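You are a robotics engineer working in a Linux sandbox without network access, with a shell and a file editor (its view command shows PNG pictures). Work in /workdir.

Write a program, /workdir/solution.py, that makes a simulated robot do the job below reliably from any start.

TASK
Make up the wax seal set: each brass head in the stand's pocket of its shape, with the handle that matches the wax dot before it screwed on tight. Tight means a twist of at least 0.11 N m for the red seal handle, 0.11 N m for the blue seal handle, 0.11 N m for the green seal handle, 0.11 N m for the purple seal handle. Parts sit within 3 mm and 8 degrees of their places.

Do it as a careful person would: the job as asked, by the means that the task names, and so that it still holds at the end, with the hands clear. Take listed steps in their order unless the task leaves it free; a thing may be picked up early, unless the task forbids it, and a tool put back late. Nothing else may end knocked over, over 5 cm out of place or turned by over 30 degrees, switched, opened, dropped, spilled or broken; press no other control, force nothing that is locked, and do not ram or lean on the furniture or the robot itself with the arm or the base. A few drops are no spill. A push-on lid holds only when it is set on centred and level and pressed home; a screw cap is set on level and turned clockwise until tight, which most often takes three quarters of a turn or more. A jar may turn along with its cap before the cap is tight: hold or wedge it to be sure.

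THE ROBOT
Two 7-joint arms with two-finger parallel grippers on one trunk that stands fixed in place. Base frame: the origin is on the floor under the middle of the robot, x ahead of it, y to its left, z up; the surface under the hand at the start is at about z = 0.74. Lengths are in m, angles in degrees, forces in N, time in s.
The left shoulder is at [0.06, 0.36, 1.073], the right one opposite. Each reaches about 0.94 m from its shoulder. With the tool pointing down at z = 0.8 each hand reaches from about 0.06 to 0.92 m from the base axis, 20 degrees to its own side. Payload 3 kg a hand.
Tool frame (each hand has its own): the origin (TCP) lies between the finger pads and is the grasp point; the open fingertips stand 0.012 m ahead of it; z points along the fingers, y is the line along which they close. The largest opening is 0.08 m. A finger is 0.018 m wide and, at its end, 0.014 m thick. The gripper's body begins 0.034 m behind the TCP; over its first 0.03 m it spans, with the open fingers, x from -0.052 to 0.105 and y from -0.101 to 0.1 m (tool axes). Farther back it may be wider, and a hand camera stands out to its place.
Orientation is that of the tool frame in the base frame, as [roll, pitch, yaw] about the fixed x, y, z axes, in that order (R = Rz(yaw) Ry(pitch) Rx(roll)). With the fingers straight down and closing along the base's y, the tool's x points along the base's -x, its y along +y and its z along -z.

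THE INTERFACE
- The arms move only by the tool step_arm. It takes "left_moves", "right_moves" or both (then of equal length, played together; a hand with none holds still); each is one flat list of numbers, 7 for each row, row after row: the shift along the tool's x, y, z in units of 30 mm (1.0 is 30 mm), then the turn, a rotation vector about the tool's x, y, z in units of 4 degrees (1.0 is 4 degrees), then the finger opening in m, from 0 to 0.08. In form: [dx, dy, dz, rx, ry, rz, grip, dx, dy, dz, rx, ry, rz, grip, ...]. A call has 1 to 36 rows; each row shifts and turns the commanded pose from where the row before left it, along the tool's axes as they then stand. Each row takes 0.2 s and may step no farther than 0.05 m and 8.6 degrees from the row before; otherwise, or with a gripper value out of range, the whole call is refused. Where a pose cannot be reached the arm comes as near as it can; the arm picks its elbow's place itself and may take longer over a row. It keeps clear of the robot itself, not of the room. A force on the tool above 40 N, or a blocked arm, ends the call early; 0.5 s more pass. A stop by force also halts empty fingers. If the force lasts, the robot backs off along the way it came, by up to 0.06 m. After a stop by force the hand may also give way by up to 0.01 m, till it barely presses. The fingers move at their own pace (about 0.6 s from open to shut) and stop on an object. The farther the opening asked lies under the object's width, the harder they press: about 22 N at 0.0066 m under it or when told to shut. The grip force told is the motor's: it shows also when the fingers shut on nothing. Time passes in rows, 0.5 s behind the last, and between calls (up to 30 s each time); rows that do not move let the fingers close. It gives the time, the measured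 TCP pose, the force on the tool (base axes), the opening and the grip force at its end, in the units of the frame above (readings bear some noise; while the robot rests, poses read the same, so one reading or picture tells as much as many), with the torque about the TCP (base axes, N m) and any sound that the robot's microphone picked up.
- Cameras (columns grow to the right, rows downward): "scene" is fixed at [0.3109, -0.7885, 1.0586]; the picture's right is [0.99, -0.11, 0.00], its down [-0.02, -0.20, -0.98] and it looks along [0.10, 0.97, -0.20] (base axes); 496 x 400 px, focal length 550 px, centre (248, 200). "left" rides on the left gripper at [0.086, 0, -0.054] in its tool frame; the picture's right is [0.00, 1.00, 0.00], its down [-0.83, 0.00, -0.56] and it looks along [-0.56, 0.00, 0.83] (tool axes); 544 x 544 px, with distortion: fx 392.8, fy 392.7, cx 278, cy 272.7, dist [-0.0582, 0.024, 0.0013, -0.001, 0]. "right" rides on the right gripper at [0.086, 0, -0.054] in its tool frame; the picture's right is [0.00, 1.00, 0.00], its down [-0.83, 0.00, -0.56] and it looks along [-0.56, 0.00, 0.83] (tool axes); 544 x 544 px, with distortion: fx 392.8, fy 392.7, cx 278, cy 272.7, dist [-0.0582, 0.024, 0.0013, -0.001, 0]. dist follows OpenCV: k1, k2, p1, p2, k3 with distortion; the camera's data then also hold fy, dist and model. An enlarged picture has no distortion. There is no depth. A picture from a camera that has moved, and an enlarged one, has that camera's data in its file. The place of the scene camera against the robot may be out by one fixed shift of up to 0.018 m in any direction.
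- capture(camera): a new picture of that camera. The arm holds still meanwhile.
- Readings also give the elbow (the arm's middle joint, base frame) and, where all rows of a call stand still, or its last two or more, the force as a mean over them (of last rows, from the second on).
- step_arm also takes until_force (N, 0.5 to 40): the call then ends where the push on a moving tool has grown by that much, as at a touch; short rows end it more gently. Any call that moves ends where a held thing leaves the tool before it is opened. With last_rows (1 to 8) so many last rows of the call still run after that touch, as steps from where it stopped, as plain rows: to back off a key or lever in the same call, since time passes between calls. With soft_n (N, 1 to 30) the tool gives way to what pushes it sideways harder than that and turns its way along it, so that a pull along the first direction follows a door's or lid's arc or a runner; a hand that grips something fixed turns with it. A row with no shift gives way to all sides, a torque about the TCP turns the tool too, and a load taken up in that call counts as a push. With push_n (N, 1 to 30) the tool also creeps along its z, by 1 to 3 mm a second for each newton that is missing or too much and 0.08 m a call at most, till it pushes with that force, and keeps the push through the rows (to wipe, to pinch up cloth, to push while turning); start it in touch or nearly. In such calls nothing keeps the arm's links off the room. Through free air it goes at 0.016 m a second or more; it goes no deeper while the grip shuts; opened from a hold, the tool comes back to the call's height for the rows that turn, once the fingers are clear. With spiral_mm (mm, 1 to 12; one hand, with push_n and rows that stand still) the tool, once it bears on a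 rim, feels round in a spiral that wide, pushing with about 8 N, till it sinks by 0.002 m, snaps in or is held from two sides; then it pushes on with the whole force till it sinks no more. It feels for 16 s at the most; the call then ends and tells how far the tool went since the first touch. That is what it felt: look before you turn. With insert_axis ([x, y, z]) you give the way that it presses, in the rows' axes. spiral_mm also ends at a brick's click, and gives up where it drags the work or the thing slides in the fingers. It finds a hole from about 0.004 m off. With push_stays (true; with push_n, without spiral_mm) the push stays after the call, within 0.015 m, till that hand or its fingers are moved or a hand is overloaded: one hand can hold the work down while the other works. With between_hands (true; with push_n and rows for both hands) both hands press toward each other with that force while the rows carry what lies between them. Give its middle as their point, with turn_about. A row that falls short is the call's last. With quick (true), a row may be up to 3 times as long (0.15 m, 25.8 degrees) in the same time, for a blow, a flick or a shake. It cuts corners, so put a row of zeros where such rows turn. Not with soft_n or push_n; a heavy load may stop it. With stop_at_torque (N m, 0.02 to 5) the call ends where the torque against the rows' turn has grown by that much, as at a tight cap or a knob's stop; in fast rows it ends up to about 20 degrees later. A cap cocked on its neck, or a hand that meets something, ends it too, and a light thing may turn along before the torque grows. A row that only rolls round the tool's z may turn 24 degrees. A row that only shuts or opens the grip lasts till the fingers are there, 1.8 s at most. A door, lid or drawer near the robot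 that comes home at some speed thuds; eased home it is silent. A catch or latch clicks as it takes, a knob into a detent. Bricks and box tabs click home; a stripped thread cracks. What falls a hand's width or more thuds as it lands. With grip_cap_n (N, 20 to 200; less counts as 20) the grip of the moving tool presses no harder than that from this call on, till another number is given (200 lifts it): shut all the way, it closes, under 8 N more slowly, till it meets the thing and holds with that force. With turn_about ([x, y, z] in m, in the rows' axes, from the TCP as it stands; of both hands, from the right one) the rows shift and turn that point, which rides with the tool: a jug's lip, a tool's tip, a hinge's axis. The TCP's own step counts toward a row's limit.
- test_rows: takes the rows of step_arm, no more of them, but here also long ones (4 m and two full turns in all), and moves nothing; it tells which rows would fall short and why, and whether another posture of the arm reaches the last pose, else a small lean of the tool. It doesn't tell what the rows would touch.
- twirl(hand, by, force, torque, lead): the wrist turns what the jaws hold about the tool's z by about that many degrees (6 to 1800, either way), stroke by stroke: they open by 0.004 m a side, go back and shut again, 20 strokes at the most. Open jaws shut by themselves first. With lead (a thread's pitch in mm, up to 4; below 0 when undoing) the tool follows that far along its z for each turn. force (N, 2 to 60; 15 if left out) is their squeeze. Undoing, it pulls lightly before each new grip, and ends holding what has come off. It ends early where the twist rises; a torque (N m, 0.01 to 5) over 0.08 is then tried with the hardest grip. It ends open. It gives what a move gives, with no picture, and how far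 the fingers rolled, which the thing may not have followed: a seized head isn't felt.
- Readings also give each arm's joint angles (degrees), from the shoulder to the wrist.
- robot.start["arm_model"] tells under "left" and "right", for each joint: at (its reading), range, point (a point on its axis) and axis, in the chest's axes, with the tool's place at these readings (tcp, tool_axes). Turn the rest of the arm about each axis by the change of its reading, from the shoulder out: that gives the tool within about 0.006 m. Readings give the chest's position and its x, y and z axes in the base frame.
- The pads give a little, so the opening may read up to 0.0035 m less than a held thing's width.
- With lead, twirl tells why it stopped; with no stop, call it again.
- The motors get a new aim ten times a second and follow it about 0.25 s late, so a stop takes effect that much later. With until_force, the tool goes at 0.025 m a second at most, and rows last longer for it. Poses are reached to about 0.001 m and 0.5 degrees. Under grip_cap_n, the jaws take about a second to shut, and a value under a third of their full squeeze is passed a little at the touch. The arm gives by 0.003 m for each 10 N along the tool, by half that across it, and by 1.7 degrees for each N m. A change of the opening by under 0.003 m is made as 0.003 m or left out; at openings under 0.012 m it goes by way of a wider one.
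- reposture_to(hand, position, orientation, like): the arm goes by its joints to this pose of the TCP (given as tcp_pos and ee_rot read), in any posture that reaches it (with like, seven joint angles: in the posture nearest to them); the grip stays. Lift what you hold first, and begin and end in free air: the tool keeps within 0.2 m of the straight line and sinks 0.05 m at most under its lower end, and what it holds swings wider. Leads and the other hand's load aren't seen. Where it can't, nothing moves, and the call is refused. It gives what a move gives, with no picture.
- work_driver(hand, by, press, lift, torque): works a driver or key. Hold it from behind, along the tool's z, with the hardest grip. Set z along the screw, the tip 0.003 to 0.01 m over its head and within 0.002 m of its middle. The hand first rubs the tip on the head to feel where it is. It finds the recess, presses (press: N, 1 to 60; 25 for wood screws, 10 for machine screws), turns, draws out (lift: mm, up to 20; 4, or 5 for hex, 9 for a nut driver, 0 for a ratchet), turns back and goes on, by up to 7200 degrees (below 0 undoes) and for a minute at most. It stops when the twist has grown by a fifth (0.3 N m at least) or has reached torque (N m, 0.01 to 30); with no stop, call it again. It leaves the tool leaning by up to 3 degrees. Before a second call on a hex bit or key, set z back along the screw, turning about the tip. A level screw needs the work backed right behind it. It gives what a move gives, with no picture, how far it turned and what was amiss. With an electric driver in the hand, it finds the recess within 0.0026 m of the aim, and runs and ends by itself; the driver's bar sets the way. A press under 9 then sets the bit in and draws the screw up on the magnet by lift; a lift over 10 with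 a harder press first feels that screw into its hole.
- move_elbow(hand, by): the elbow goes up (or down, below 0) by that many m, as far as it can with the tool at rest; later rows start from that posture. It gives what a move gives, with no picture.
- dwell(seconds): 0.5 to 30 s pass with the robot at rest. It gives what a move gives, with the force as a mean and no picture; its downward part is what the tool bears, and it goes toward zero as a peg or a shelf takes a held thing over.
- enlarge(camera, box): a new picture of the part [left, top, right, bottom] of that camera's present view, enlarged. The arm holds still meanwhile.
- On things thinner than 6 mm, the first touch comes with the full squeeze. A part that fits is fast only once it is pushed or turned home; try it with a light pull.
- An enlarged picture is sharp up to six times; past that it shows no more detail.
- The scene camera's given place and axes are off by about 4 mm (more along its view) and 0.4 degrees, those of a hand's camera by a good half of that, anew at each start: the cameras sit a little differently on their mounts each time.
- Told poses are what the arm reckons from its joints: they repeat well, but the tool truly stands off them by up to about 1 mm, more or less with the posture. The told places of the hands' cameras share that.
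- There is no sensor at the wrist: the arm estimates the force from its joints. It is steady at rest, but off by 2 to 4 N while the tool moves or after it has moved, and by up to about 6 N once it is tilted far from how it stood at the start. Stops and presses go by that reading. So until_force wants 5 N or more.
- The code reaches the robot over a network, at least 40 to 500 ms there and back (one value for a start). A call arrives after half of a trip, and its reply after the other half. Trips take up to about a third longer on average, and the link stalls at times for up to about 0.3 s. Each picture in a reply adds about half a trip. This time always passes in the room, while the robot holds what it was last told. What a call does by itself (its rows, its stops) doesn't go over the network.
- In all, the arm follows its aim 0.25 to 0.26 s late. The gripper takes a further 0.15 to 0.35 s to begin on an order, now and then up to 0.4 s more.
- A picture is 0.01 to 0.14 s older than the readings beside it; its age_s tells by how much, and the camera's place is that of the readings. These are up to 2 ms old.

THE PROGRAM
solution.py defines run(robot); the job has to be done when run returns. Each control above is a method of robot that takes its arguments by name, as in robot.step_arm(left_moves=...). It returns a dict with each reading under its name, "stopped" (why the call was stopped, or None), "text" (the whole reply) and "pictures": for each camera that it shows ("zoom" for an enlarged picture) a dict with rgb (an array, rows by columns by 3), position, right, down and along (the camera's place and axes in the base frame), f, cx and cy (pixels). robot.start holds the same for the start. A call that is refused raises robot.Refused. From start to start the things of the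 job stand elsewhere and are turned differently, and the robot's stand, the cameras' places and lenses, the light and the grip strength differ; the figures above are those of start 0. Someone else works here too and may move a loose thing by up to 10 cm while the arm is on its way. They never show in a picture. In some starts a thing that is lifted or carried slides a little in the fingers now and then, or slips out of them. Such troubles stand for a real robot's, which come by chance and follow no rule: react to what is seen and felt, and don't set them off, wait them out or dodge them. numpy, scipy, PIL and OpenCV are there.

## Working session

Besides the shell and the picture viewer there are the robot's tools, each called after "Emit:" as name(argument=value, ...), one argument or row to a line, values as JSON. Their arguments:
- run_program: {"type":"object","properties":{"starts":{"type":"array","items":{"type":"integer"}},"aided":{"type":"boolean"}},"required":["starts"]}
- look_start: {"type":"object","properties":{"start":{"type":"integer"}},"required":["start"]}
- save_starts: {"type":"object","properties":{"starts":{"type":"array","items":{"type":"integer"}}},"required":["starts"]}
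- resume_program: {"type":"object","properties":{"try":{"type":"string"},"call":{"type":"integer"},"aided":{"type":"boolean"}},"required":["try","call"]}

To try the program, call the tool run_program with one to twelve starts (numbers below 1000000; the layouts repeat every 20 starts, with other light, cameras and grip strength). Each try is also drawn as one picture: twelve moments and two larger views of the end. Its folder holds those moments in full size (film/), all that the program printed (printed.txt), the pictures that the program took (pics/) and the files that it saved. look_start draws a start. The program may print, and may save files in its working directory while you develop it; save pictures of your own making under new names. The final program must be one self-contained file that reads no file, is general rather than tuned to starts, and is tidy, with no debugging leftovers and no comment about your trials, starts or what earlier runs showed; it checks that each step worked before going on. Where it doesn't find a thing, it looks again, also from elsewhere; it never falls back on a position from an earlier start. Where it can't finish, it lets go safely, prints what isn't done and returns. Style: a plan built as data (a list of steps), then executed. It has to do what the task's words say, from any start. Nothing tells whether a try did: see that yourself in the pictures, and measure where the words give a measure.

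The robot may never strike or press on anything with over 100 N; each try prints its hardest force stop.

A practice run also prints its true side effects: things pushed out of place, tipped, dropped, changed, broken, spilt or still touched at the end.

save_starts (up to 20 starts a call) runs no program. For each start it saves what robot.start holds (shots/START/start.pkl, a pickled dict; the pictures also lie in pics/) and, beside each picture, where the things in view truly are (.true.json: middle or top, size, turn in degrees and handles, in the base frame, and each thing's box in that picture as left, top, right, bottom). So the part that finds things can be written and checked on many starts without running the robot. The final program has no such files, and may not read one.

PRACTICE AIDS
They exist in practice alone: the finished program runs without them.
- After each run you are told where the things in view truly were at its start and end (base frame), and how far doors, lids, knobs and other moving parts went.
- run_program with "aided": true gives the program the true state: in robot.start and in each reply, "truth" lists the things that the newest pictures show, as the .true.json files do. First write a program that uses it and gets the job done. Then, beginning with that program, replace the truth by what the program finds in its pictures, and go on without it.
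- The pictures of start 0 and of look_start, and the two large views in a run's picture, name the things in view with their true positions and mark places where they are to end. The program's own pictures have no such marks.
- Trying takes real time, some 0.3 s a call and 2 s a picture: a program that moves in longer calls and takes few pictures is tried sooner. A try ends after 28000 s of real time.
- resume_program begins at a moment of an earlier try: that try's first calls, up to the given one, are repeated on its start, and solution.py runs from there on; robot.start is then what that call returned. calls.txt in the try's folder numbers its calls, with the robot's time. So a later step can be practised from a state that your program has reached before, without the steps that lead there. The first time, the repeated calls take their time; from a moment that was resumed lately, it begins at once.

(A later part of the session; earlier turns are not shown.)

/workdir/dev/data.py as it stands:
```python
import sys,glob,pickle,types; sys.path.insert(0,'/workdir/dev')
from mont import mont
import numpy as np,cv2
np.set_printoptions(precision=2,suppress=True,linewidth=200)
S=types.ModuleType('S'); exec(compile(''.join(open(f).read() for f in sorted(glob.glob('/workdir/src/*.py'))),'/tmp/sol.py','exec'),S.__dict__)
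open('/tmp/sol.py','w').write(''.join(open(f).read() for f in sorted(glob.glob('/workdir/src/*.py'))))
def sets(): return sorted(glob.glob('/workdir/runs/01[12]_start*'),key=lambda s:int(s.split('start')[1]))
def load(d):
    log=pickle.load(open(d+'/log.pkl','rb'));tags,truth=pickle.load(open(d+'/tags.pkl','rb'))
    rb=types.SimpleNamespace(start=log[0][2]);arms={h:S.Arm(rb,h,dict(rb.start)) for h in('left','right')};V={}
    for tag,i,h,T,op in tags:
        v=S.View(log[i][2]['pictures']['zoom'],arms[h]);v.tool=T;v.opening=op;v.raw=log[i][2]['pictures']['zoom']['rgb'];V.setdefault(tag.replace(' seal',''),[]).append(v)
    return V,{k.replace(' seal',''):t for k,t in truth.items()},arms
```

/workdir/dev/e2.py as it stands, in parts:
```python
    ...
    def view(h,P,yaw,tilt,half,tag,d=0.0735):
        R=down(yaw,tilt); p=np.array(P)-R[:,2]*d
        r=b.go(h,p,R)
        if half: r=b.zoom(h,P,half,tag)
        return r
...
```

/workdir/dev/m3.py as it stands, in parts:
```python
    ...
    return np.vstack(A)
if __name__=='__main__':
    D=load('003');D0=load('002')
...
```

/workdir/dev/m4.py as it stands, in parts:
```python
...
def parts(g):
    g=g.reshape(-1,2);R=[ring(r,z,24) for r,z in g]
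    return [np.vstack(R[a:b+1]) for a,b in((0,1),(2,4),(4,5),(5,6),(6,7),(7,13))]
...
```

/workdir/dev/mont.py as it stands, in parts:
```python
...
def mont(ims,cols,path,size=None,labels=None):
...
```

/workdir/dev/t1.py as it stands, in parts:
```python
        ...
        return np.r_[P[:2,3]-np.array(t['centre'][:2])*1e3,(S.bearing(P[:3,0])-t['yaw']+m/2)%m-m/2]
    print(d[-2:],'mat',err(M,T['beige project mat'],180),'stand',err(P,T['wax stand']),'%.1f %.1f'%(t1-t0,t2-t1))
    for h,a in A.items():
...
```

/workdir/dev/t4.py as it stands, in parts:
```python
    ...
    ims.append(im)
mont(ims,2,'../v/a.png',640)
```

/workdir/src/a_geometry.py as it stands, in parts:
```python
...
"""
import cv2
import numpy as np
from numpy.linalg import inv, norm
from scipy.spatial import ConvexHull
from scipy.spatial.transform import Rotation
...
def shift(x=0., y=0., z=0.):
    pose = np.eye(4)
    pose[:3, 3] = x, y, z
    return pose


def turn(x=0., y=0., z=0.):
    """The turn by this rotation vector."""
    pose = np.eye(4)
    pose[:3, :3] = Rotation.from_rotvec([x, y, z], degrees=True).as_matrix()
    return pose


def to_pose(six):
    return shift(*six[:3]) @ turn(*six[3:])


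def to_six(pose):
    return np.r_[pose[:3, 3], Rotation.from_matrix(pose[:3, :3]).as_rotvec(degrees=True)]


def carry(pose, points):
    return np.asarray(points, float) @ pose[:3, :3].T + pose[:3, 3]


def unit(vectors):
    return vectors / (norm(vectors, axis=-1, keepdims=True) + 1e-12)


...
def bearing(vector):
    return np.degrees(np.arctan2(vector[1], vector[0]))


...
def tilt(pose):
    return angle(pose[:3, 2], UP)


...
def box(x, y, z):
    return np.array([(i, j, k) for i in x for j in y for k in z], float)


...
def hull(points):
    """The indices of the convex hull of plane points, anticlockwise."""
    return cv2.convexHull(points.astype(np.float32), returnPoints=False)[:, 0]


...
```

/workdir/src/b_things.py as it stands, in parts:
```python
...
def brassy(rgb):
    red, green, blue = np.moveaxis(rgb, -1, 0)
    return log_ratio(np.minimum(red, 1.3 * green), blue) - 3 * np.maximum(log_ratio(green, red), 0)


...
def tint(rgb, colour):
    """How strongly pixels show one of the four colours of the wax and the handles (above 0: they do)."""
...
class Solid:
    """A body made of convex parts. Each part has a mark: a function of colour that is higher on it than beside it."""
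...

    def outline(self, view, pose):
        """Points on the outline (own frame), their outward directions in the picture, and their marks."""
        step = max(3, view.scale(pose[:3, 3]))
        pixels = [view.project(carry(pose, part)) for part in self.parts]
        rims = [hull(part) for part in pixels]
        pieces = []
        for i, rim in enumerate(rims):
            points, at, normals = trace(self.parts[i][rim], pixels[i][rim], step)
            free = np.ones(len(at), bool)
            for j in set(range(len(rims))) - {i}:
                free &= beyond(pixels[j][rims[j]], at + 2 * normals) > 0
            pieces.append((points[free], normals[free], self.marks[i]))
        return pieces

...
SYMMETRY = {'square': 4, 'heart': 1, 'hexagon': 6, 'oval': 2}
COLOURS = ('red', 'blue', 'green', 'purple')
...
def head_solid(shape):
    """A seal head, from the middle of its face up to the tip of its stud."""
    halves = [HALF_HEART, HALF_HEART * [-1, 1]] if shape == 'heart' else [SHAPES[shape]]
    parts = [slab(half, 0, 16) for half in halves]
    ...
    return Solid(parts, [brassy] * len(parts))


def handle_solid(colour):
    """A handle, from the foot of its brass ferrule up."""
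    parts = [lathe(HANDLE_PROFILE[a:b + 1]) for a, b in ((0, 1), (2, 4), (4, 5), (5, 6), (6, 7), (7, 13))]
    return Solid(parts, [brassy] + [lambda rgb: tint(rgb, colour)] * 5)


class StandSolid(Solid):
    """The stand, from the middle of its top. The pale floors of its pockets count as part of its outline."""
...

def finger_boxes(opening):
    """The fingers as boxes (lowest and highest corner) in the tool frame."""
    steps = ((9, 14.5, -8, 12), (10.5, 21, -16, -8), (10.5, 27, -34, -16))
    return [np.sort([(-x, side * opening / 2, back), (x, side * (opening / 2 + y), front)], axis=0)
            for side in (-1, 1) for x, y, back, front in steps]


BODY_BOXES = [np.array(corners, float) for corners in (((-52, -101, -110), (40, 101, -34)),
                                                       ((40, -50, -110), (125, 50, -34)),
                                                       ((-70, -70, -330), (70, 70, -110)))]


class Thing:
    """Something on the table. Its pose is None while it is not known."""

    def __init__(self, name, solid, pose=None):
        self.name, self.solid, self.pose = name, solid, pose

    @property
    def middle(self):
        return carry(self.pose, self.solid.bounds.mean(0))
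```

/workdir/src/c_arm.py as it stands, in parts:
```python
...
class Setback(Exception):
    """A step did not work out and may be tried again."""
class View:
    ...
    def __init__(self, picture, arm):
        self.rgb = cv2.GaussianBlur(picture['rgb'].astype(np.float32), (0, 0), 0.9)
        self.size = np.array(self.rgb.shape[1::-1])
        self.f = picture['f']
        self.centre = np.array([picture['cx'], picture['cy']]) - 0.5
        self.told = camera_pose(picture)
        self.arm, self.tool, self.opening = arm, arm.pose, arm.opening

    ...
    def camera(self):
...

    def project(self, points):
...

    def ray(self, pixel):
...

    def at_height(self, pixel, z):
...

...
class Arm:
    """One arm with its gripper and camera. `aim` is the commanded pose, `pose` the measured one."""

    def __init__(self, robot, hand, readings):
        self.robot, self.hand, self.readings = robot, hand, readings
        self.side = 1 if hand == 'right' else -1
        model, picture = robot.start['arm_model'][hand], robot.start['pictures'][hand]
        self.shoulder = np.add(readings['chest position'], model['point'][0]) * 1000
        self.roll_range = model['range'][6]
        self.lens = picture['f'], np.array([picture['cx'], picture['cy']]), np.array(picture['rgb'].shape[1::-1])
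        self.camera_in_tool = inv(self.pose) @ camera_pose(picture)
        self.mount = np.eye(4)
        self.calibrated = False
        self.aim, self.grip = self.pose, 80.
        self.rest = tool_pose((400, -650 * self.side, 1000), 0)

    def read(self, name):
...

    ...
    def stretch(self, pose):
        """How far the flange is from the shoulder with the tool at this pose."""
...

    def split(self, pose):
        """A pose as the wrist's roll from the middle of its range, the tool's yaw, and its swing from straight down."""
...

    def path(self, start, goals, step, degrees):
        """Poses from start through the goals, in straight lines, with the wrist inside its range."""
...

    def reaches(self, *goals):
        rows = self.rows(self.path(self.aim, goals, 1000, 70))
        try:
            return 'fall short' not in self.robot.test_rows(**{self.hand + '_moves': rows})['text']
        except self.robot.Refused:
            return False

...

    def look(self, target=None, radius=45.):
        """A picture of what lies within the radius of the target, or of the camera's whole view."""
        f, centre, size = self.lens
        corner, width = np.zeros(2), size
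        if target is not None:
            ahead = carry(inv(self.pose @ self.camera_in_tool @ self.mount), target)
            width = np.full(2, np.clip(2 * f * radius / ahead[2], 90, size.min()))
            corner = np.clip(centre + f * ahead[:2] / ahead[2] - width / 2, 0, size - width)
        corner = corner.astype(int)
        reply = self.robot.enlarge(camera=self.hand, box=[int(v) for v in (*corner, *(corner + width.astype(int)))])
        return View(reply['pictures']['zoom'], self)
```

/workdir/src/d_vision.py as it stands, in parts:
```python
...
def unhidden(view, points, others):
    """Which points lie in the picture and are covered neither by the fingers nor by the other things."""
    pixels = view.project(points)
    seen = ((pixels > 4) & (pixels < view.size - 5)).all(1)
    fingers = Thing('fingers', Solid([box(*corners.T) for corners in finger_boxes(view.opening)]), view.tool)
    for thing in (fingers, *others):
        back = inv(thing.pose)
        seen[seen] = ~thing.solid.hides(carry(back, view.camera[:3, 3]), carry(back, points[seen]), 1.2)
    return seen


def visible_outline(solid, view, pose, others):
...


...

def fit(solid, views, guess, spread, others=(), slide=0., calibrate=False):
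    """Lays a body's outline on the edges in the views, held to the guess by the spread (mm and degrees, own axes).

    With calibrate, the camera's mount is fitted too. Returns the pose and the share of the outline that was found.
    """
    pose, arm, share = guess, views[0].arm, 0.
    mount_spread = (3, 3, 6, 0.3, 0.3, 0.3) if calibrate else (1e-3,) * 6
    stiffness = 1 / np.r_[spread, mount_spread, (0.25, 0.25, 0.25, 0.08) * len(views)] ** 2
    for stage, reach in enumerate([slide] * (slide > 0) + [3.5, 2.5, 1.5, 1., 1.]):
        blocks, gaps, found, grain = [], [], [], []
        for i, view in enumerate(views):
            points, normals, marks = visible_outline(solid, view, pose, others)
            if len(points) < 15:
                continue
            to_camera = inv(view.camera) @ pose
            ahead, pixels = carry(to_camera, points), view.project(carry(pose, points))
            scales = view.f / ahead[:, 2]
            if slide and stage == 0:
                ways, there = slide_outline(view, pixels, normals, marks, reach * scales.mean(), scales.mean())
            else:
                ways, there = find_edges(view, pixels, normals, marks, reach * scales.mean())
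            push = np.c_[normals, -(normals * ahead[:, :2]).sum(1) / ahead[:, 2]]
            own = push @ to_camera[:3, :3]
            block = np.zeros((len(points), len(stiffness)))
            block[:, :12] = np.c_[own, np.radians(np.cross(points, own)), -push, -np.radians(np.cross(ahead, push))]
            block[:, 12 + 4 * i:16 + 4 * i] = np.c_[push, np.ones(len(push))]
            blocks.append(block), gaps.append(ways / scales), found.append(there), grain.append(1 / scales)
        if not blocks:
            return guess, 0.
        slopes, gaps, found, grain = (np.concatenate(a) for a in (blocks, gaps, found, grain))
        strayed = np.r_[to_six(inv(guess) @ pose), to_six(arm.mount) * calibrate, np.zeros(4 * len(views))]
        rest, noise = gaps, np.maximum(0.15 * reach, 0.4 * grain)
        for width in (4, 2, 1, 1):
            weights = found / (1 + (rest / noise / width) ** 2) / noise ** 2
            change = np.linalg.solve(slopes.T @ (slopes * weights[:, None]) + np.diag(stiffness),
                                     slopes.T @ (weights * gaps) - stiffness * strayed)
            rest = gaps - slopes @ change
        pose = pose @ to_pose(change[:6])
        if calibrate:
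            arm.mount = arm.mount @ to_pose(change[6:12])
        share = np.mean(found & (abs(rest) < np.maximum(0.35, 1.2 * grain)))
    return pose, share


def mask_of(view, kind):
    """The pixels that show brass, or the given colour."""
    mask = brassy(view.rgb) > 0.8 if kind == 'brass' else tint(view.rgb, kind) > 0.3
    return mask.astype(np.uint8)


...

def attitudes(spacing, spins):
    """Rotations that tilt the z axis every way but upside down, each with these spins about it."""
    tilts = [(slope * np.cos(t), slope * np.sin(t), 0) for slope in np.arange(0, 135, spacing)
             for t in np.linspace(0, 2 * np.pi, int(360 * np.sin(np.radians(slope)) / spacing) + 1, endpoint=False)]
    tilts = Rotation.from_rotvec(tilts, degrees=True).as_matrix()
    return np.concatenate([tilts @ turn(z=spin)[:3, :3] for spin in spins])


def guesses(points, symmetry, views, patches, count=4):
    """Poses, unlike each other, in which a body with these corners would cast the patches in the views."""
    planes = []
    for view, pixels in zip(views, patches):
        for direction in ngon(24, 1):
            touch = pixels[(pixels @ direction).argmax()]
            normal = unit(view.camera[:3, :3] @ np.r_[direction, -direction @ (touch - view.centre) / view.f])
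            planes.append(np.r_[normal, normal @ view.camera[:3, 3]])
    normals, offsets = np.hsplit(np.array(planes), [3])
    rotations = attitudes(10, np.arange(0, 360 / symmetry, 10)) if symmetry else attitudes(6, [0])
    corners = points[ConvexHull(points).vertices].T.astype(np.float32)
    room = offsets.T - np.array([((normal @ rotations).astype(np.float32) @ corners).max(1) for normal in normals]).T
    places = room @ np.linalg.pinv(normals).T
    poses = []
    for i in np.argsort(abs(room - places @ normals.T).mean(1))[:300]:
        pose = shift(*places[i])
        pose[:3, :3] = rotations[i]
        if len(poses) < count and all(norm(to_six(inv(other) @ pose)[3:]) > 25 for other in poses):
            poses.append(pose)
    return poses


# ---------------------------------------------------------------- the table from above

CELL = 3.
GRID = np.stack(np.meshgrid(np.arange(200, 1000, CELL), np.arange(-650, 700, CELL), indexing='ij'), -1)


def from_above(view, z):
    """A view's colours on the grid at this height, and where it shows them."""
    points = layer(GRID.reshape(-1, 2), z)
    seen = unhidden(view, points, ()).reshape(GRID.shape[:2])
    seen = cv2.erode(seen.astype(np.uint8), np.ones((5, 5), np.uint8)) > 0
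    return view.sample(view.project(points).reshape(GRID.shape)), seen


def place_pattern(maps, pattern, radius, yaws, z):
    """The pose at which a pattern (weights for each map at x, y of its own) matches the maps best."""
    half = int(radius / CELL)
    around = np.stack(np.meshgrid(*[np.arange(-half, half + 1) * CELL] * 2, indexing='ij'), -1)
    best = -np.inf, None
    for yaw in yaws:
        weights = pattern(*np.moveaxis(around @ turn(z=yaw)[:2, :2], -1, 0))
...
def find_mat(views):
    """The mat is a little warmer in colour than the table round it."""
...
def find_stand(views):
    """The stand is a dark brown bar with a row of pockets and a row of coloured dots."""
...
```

```bash
cd /workdir && python3 - <<'E'
import re
def sub(path,a,b,n=1):
    s=open(path).read(); assert s.count(a)>=1,(path,a); open(path,'w').write(s.replace(a,b) if n==0 else s.replace(a,b,n))
sub('src/a_geometry.py','import cv2\n','from collections import namedtuple\nfrom itertools import product\n\nimport cv2\n')
sub('src/a_geometry.py','from scipy.spatial import ConvexHull','from scipy.optimize import linear_sum_assignment\nfrom scipy.spatial import ConvexHull')
B='src/b_things.py';s=open(B).read()
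s=re.sub(r"HANDLE_PROFILE = .*?\]\n",'''HANDLE_PROFILE = [(7.85, 0), (7.9, 13.2), (7.5, 14.2), (8.5, 16.9), (6.07, 21.2), (6.07, 27), (7.2, 32.6), (9.8, 42.6),
                  (13, 53.4), (13.72, 60.5), (13.72, 67.5), (11.3, 74.1), (5.8, 78.4)]
''',s,1,re.S).replace('(7, 13))','(7, 12))')
s=s[:s.index('def finger_boxes')]+'''def finger_boxes(opening):
    """The fingers as boxes (lowest and highest corner) in the tool frame."""
    steps = ((9, 14.5, -5, 12), (10.5, 21, -15, -5), (10.5, 26, -34, -15))
    return [np.sort([(-x, side * opening / 2, back), (x, side * (opening / 2 + y), front)], axis=0)
            for side in (-1, 1) for x, y, back, front in steps]


BODY_BOXES = list(np.array([((-24, -101, -100), (24, 101, -34)),        # the hand
                            ((-54, -26, -95), (-24, 26, -45)),          # the box on its back
                            ((24, -22, -110), (107, 22, -46)),          # the camera
                            ((107, -22, -95), (123, 22, -57)),
                            ((-60, -60, -300), (60, 60, -100))], float))  # the wrist


class Thing:
    """Something on the table. Its pose is None while it is lost. It rides along with what it is `on`."""

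    def __init__(self, name, solid, kind=None, symmetry=0):
        self.name, self.solid, self.kind, self.symmetry = name, solid, kind, symmetry
        self.local = self.on = self.last_seen = None

    def put(self, pose, on=None):
        self.on, self.local = on, pose if on is None else inv(on.pose) @ pose
        return self

    def lose(self):
        if self.pose is not None:
            self.last_seen = self.middle
        self.local = self.on = None

    @property
    def pose(self):
        if self.on is None:
            return self.local
        return None if self.on.pose is None else self.on.pose @ self.local

    @property
    def middle(self):
        return carry(self.pose, self.solid.bounds.mean(0))

'''
s=s.replace('''    def outline(self, view, pose):
        """Points on the outline''','''    @cached_property
    def skin(self):
        """Points on and just under the surface, 4 mm apart at the most."""
        axes = [np.linspace(low, high, int((high - low) / 4) + 2) for low, high in self.bounds.T]
        grid = np.stack(np.meshgrid(*axes), -1).reshape(-1, 3)
        depth = np.min([(grid @ faces[:, :3].T + faces[:, 3]).max(1) for faces in self.faces], axis=0)
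        return np.r_[self.points, grid[(depth < 0.2) & (depth > -3)]]

    def outline(self, view, pose):
        """Points on the outline''')
open(B,'w').write(s)
sub('src/a_geometry.py','from itertools','from functools import cached_property\nfrom itertools')

C='src/c_arm.py';s=open(C).read()
s=s.replace("self.arm, self.tool, self.opening = arm, arm.pose, arm.opening","""self.arm = arm
        self.fingers = Thing('fingers', Solid([box(*corners.T) for corners in finger_boxes(arm.opening)])).put(arm.pose)""")
s=s.replace('"""One arm with its gripper and camera. `aim` is the commanded pose, `pose` the measured one."""','"""One arm with its gripper and camera. `mount` is how the camera truly sits against its told place."""')
s=s.replace("        self.roll_range = model['range'][6]\n","").replace("self.aim, self.grip = self.pose, 80.","self.grip = 80.")
a=s.index('    def reaches');b=s.index('    def look')
s=s[:a]+'''    def within_reach(self, pose):
        """The pose, drawn in towards the shoulder if it is too far out."""
        inwards = unit((self.shoulder - pose[:3, 3]) * [1, 1, 0])
        return shift(*inwards * max(self.stretch(pose) - 760, 0)) @ pose

    def reaches(self, *goals):
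        rows = self.rows(self.path(self.pose, goals, 150, 45))
        return 'fall short' not in self.robot.test_rows(**{self.hand + '_moves': rows})['text']

    def play(self, poses, **options):
        """Goes through poses that begin at the present one. Returns whether it got to the last one."""
        for first in range(0, len(poses) - 1, 36):
            rows = self.rows(poses[first:first + 37])
            self.readings.update(self.robot.step_arm(**{self.hand + '_moves': rows}, **options))
            if self.readings['stopped']:
                return False
        miss = to_six(inv(poses[-1]) @ self.pose)
        return norm(miss[:3]) < 10 and norm(miss[3:]) < 5

    def move(self, *goals, step=40., **options):
        return self.play(self.path(self.pose, goals, step, 8), **options)

    def go(self, *goals, **options):
        if not self.move(*goals, **options):
            raise Setback(f'the {self.hand} hand did not get through ({self.readings["stopped"] or "out of reach"})')

    def ease(self, goal, back, distances, tolerance):
        """Nears the goal in stages, against the direction `back`, and takes out the sideways error at each."""
        for i, distance in enumerate([*distances, *distances[-1:] * 4]):
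            miss = to_six(self.pose @ inv(goal @ shift(*inv(goal)[:3, :3] @ -goal[:3, 3])) @ shift(*-goal[:3, 3]))
            miss = self.pose[:3, 3] - goal[:3, 3]
            if i >= len(distances) and norm(miss - back * (miss @ back)) < tolerance:
                break
            self.go(shift(*back * distance) @ goal, step=5, until_force=9)

    def roll(self, degrees, lead=0., **options):
        """Turns about the tool's z (clockwise above 0), advancing by the lead for each turn."""
        angles = np.linspace(0, degrees, int(abs(degrees) / 23.5) + 2)
        return self.play([self.pose @ shift(z=lead * a / 360) @ turn(z=a) for a in angles], **options)

    def set_grip(self, opening):
        self.grip = opening
        self.play([self.pose] * 2)

'''.replace("            miss = to_six(self.pose @ inv(goal @ shift(*inv(goal)[:3, :3] @ -goal[:3, 3])) @ shift(*-goal[:3, 3]))\n","")+s[b:]
open(C,'w').write(s)

D='src/d_vision.py';s=open(D).read()
s=s.replace("""    fingers = Thing('fingers', Solid([box(*corners.T) for corners in finger_boxes(view.opening)]), view.tool)
    for thing in (fingers, *others):""","    for thing in (view.fingers, *others):")
s=s.replace('''def fit(solid, views, guess, spread, others=(), slide=0., calibrate=False):
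    """Lays a body's outline on the edges in the views, held to the guess by the spread (mm and degrees, own axes).

    With calibrate, the camera's mount is fitted too. Returns the pose and the share of the outline that was found.
    """
    pose, arm, share = guess, views[0].arm, 0.
''','''def fit(solid, views, guess, spread, others=(), slide=0., frame=None, calibrate=False):
    """Lays a body's outline on the edges in the views. Returns its pose and the share of the outline that was found.

    The spread tells how far the pose may stray from the guess along and about the axes of the frame (by default
    the base's axes, at the body's middle). With calibrate, the camera's mount is fitted too.
    """
    pose, arm, share = guess, views[0].arm, 0.
    if frame is None:
        frame = shift(*carry(guess, solid.bounds.mean(0)))
''')
s=s.replace('''            to_camera = inv(view.camera) @ pose
            ahead, pixels = carry(to_camera, points), view.project(carry(pose, points))
''','''            pixels, to_camera = view.project(carry(pose, points)), inv(view.camera) @ frame
            points = carry(inv(frame) @ pose, points)
            ahead = carry(to_camera, points)
''')
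s=s.replace("to_six(inv(guess) @ pose), to_six(arm.mount)","to_six(inv(frame) @ pose @ inv(guess) @ frame), to_six(arm.mount)")
s=s.replace("pose = pose @ to_pose(change[:6])","pose = frame @ to_pose(change[:6]) @ inv(frame) @ pose")
a=s.index('def mask_of');b=s.index('def attitudes')
s=s[:a]+'''Patch = namedtuple('Patch', 'point area pixels')


def patches_of(view, kind, z, others, strictness=1.):
    """The patches of brass or of a colour, apart from the other things; places and areas are taken at height z."""
    mask = brassy(view.rgb) > 0.8 * strictness if kind == 'brass' else tint(view.rgb, kind) > 0.5 * strictness - 0.2
    mask, scale = mask.astype(np.uint8), view.f / abs(view.camera[2, 3] - z)
    for thing in others:
        if (carry(inv(view.camera) @ thing.pose, thing.solid.points)[:, 2] > 20).all():
            for part in thing.solid.parts:
                pixels = view.project(carry(thing.pose, part))
                rim = [pixels[hull(pixels)].round().astype(np.int32)]
                cv2.fillPoly(mask, rim, 0)
                cv2.polylines(mask, rim, True, 0, max(int(3 * scale), 7))
    mask = cv2.morphologyEx(mask, cv2.MORPH_OPEN, np.ones((3 + 2 * int(scale / 4),) * 2, np.uint8))
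    join = 1 + 2 * int(scale * (2 if kind == 'brass' else 5) + 0.5)
    count, labels = cv2.connectedComponents(cv2.dilate(mask, np.ones((join, join), np.uint8)))
    patches = []
    for label in range(1, count):
        pixels = np.argwhere((labels == label) & (mask > 0))[:, ::-1].astype(np.float32)
        if len(pixels) > 20 and view.ray(pixels.mean(0))[2] < -0.3:
            point = view.at_height(pixels.mean(0), z)
            patches.append(Patch(point, cv2.contourArea(pixels[hull(pixels)]) / view.scale(point) ** 2, pixels))
    return [patch for patch in patches if 150 < patch.area < 2200]


'''+s[b:]
a=s.index('def guesses');b=s.index('    planes = []')
s=s[:a]+'''def guesses(thing, views, patches):
    """A few poses, unlike each other, in which the thing would show as these patches in these views."""
'''+s[b:]
s=s.replace("for view, pixels in zip(views, patches):","for view, (_, _, pixels) in zip(views, patches):")
s=s.replace('''    rotations = attitudes(10, np.arange(0, 360 / symmetry, 10)) if symmetry else attitudes(6, [0])
''','''    if thing.symmetry:
        points, rotations = thing.solid.points, attitudes(10, np.arange(0, 360 / thing.symmetry, 10))
    else:
        points, rotations = np.vstack(thing.solid.parts[1:]), attitudes(6, [0])
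''').replace("len(poses) < count","len(poses) < 4")
s=s.replace('''    return poses

''','''    return poses


def recognise(things, views, place, others):
    """Which of these things of one kind lies near the place, and how: (share of its outline found, thing, pose)."""
    best = 0., None, None
    for strictness in (1., 0.7, 0.5):
        masked = [other for other in others if other.kind == things[0].kind or other.kind in COLOURS]
        patches = [patches_of(view, things[0].kind, place[2], masked, strictness) for view in views]
        if all(patches):
            patches = [min(found, key=lambda patch: norm(patch.point - place)) for found in patches]
            for thing in things:
                for guess in guesses(thing, views, patches):
                    rest = [other for other in others if other is not thing]
                    pose, share = fit(thing.solid, views, guess, (3, 3, 3, 10, 10, 10), rest, slide=3)
                    if 0.4 < share < 0.8:
                        pose, share = fit(thing.solid, views, pose, (3, 3, 3, 10, 10, 10), rest)
                    best = max(best, (share, thing, pose), key=lambda result: result[0])
        if best[0] > 0.8:
            break
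    return best

''',1)
open(D,'w').write(s)
sub('dev/data.py',"v.tool=T;v.opening=op;","v.tool=T;v.opening=op;v.fingers=S.Thing('f',S.Solid([S.box(*c.T) for c in S.finger_boxes(op)])).put(T);")
E
cat > dev/t2.py <<'E'
from data import *
import time,sys
def draw(v,solid,P,others=()):
    im=v.rgb.clip(0,255).astype(np.uint8);p,n,m=S.visible_outline(solid,v,P,others)
    for q in v.project(S.carry(P,p)): cv2.circle(im,tuple(np.round(q).astype(int)),1,(255,0,255),-1)
    return im
if __name__=='__main__':
  ims=[];rng=np.random.default_rng(int(sys.argv[1]));aug=int(sys.argv[1])>0
  H=[S.Thing(s,S.head_solid(s),'brass',S.SYMMETRY[s]) for s in S.SHAPES];N={c:S.Thing(c,S.handle_solid(c),c) for c in S.COLOURS}
  for d in sets():
    V,T,A=load(d)
    if aug:
        G={h:np.exp(rng.uniform(-.09,.09,3)+rng.uniform(-.4,.35)) for h in A}
        for k in V:
            for v in V[k]: v.rgb=np.minimum(v.rgb*G[v.arm.hand],255).astype(np.float32)
    P=S.find_stand(V['survey']);M=S.find_mat(V['survey'])
    def err(P,t,m=360): return np.r_[P[:2,3]-np.array(t['centre'][:2])*1e3,(S.bearing(P[:3,0])-t['yaw']+m/2)%m-m/2]
    out=['%d,%d'%(abs(err(M,T['beige project mat'],180)).max(),abs(err(P,T['wax stand'])).max())]
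    for h,a in A.items(): Q,s=S.fit(S.StandSolid(),[v for v in V['stand'] if v.arm is a],P,(6,6,.7,4,4,4),slide=12,calibrate=True);out.append('%.2f'%s)
    stand=S.Thing('stand',S.StandSolid()).put(Q)
    C={k:np.array(t['centre'])*1e3 for k,t in T.items() if k.endswith(' head') or k.endswith(' handle')}
    for k in sorted(C,key=lambda k:k[-3:]):
        vs=V[k];head=k.endswith('head');kind='brass' if head else k.split()[0];t0=time.time()
        ps=[p for v in V['survey'] for p in S.patches_of(v,kind,762 if head else 805,[]) if S.norm((p.point-C[k])[:2])<25]
        s,t,p=S.recognise(H if head else [N[kind]],vs,C[k],[stand])
        if t is None: out.append('NONE '+k);continue
        e=S.carry(p,(0,0,15 if head else 39.5))-C[k]
        out.append('%s%s%s %.2f'%('' if ps else 'NOBLOB','' if t.name==k.split()[0] and S.norm(e)<2.6 and abs(S.tilt(p)-T[k]['tilt'])<2.5 else '!!!!',t.name[:3],s))
        if s<.8 : ims+=[draw(v,t.solid,p,[stand]) for v in vs]
    print(d[-2:],' '.join(out))
  if ims: mont(ims[:18],6,'../v/a.png',310)
E
cd dev; export OMP_NUM_THREADS=1 OPENBLAS_NUM_THREADS=1; (python3 t2.py 1 > /tmp/o1 2>&1 &) ; time python3 t2.py 0; sleep 15; cat /tmp/o1
```

```text
t0 3,2 0.90 0.86 red 0.96 blu 0.91 gre 0.95 pur 0.95 squ 0.84 hea 0.95 hex 0.92 ova 0.94
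t1 0,4 0.91 0.91 red 0.96 blu 0.97 gre 0.95 pur 0.96 squ 0.97 hea 0.97 hex 0.97 ova 0.99
22 2,3 0.86 0.96 red 0.96 blu 0.94 gre 0.94 pur 0.94 squ 0.99 hea 0.97 hex 0.98 ova 0.99
24 1,3 0.95 0.94 red 0.97 blu 0.94 gre 0.95 pur 0.96 squ 0.97 hea 0.98 hex 0.98 ova 0.95
25 2,4 0.90 0.88 red 0.96 blu 0.94 gre 0.96 pur 0.95 squ 0.99 hea 0.98 hex 0.93 ova 0.96
26 3,4 0.93 0.93 red 0.96 blu 0.93 gre 0.94 pur 0.91 squ 1.00 hea 0.97 hex 0.98 ova 0.96
29 2,3 0.92 0.93 red 0.95 blu 0.94 gre 0.94 pur 0.94 squ 0.97 hea 0.98 hex 0.99 ova 0.99
31 2,1 0.88 0.94 red 0.69 blu 0.69 gre 0.64 pur 0.53 squ 0.97 hea 0.97 hex 0.97 ova 0.65
33 3,2 0.90 0.93 red 0.96 blu 0.96 gre 0.95 pur 0.96 squ 0.91 hea 0.99 hex 0.98 ova 0.99
35 2,3 0.90 0.91 red 0.96 blu 0.92 gre 0.93 pur 0.96 squ 0.97 hea 0.96 hex 0.98 ova 0.95
37 2,1 0.96 0.88 red 0.94 blu 0.93 gre 0.94 pur 0.93 squ 0.99 hea 0.97 hex 1.00 ova 0.97
38 2,3 0.91 0.93 red 0.97 blu 0.96 gre 0.94 pur 0.96 squ 0.99 hea 1.00 hex 0.99 ova 0.95
t0 3,2 0.91 0.86 red 0.95 blu 0.91 gre 0.95 pur 0.94 squ 0.83 hea 0.94 hex 0.91 ova 0.82
t1 3,4 0.91 0.91 red 0.96 blu 0.96 gre 0.95 pur 0.96 squ 0.98 hea 0.97 hex 0.96 ova 0.98
22 2,1 0.86 0.96 red 0.96 blu 0.94 gre 0.94 pur 0.94 squ 0.98 hea 0.97 hex 0.98 ova 0.99
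24 2,3 0.95 0.94 red 0.96 blu 0.93 gre 0.95 pur 0.96 squ 0.96 hea 0.98 hex 0.98 ova 0.96
25 2,4 0.90 0.88 red 0.96 blu 0.94 gre 0.96 pur 0.94 squ 0.99 hea 0.99 hex 0.92 ova 0.96
26 3,4 0.93 0.93 red 0.96 blu 0.94 gre 0.94 pur 0.92 squ 1.00 hea 0.97 hex 0.98 ova 0.97
29 4,3 0.92 0.93 red 0.95 blu 0.94 gre 0.94 pur 0.94 squ 0.97 hea 0.98 hex 0.99 ova 0.99
31 2,1 0.89 0.95 red 0.69 blu 0.69 gre 0.62 pur 0.52 squ 0.97 hea 0.97 hex 0.97 !!!!ova 0.67
33 3,2 0.90 0.92 red 0.95 blu 0.96 gre 0.95 pur 0.96 squ 0.90 hea 0.99 hex 0.98 ova 0.99
35 2,3 0.89 0.91 red 0.96 blu 0.92 gre 0.93 pur 0.95 squ 0.97 hea 0.97 hex 0.98 ova 0.96
37 2,1 0.96 0.88 NONE red handle blu 0.94 gre 0.94 pur 0.94 squ 0.99 hea 0.97 hex 0.99 ova 0.97
38 3,3 0.91 0.93 red 0.96 blu 0.97 gre 0.94 pur 0.96 squ 0.99 hea 1.00 hex 0.99 ova 0.96<stdin>:7: DeprecationWarning: 'count' is passed as positional argument

real	1m56.479s
user	1m44.104s
sys	0m0.727s
```

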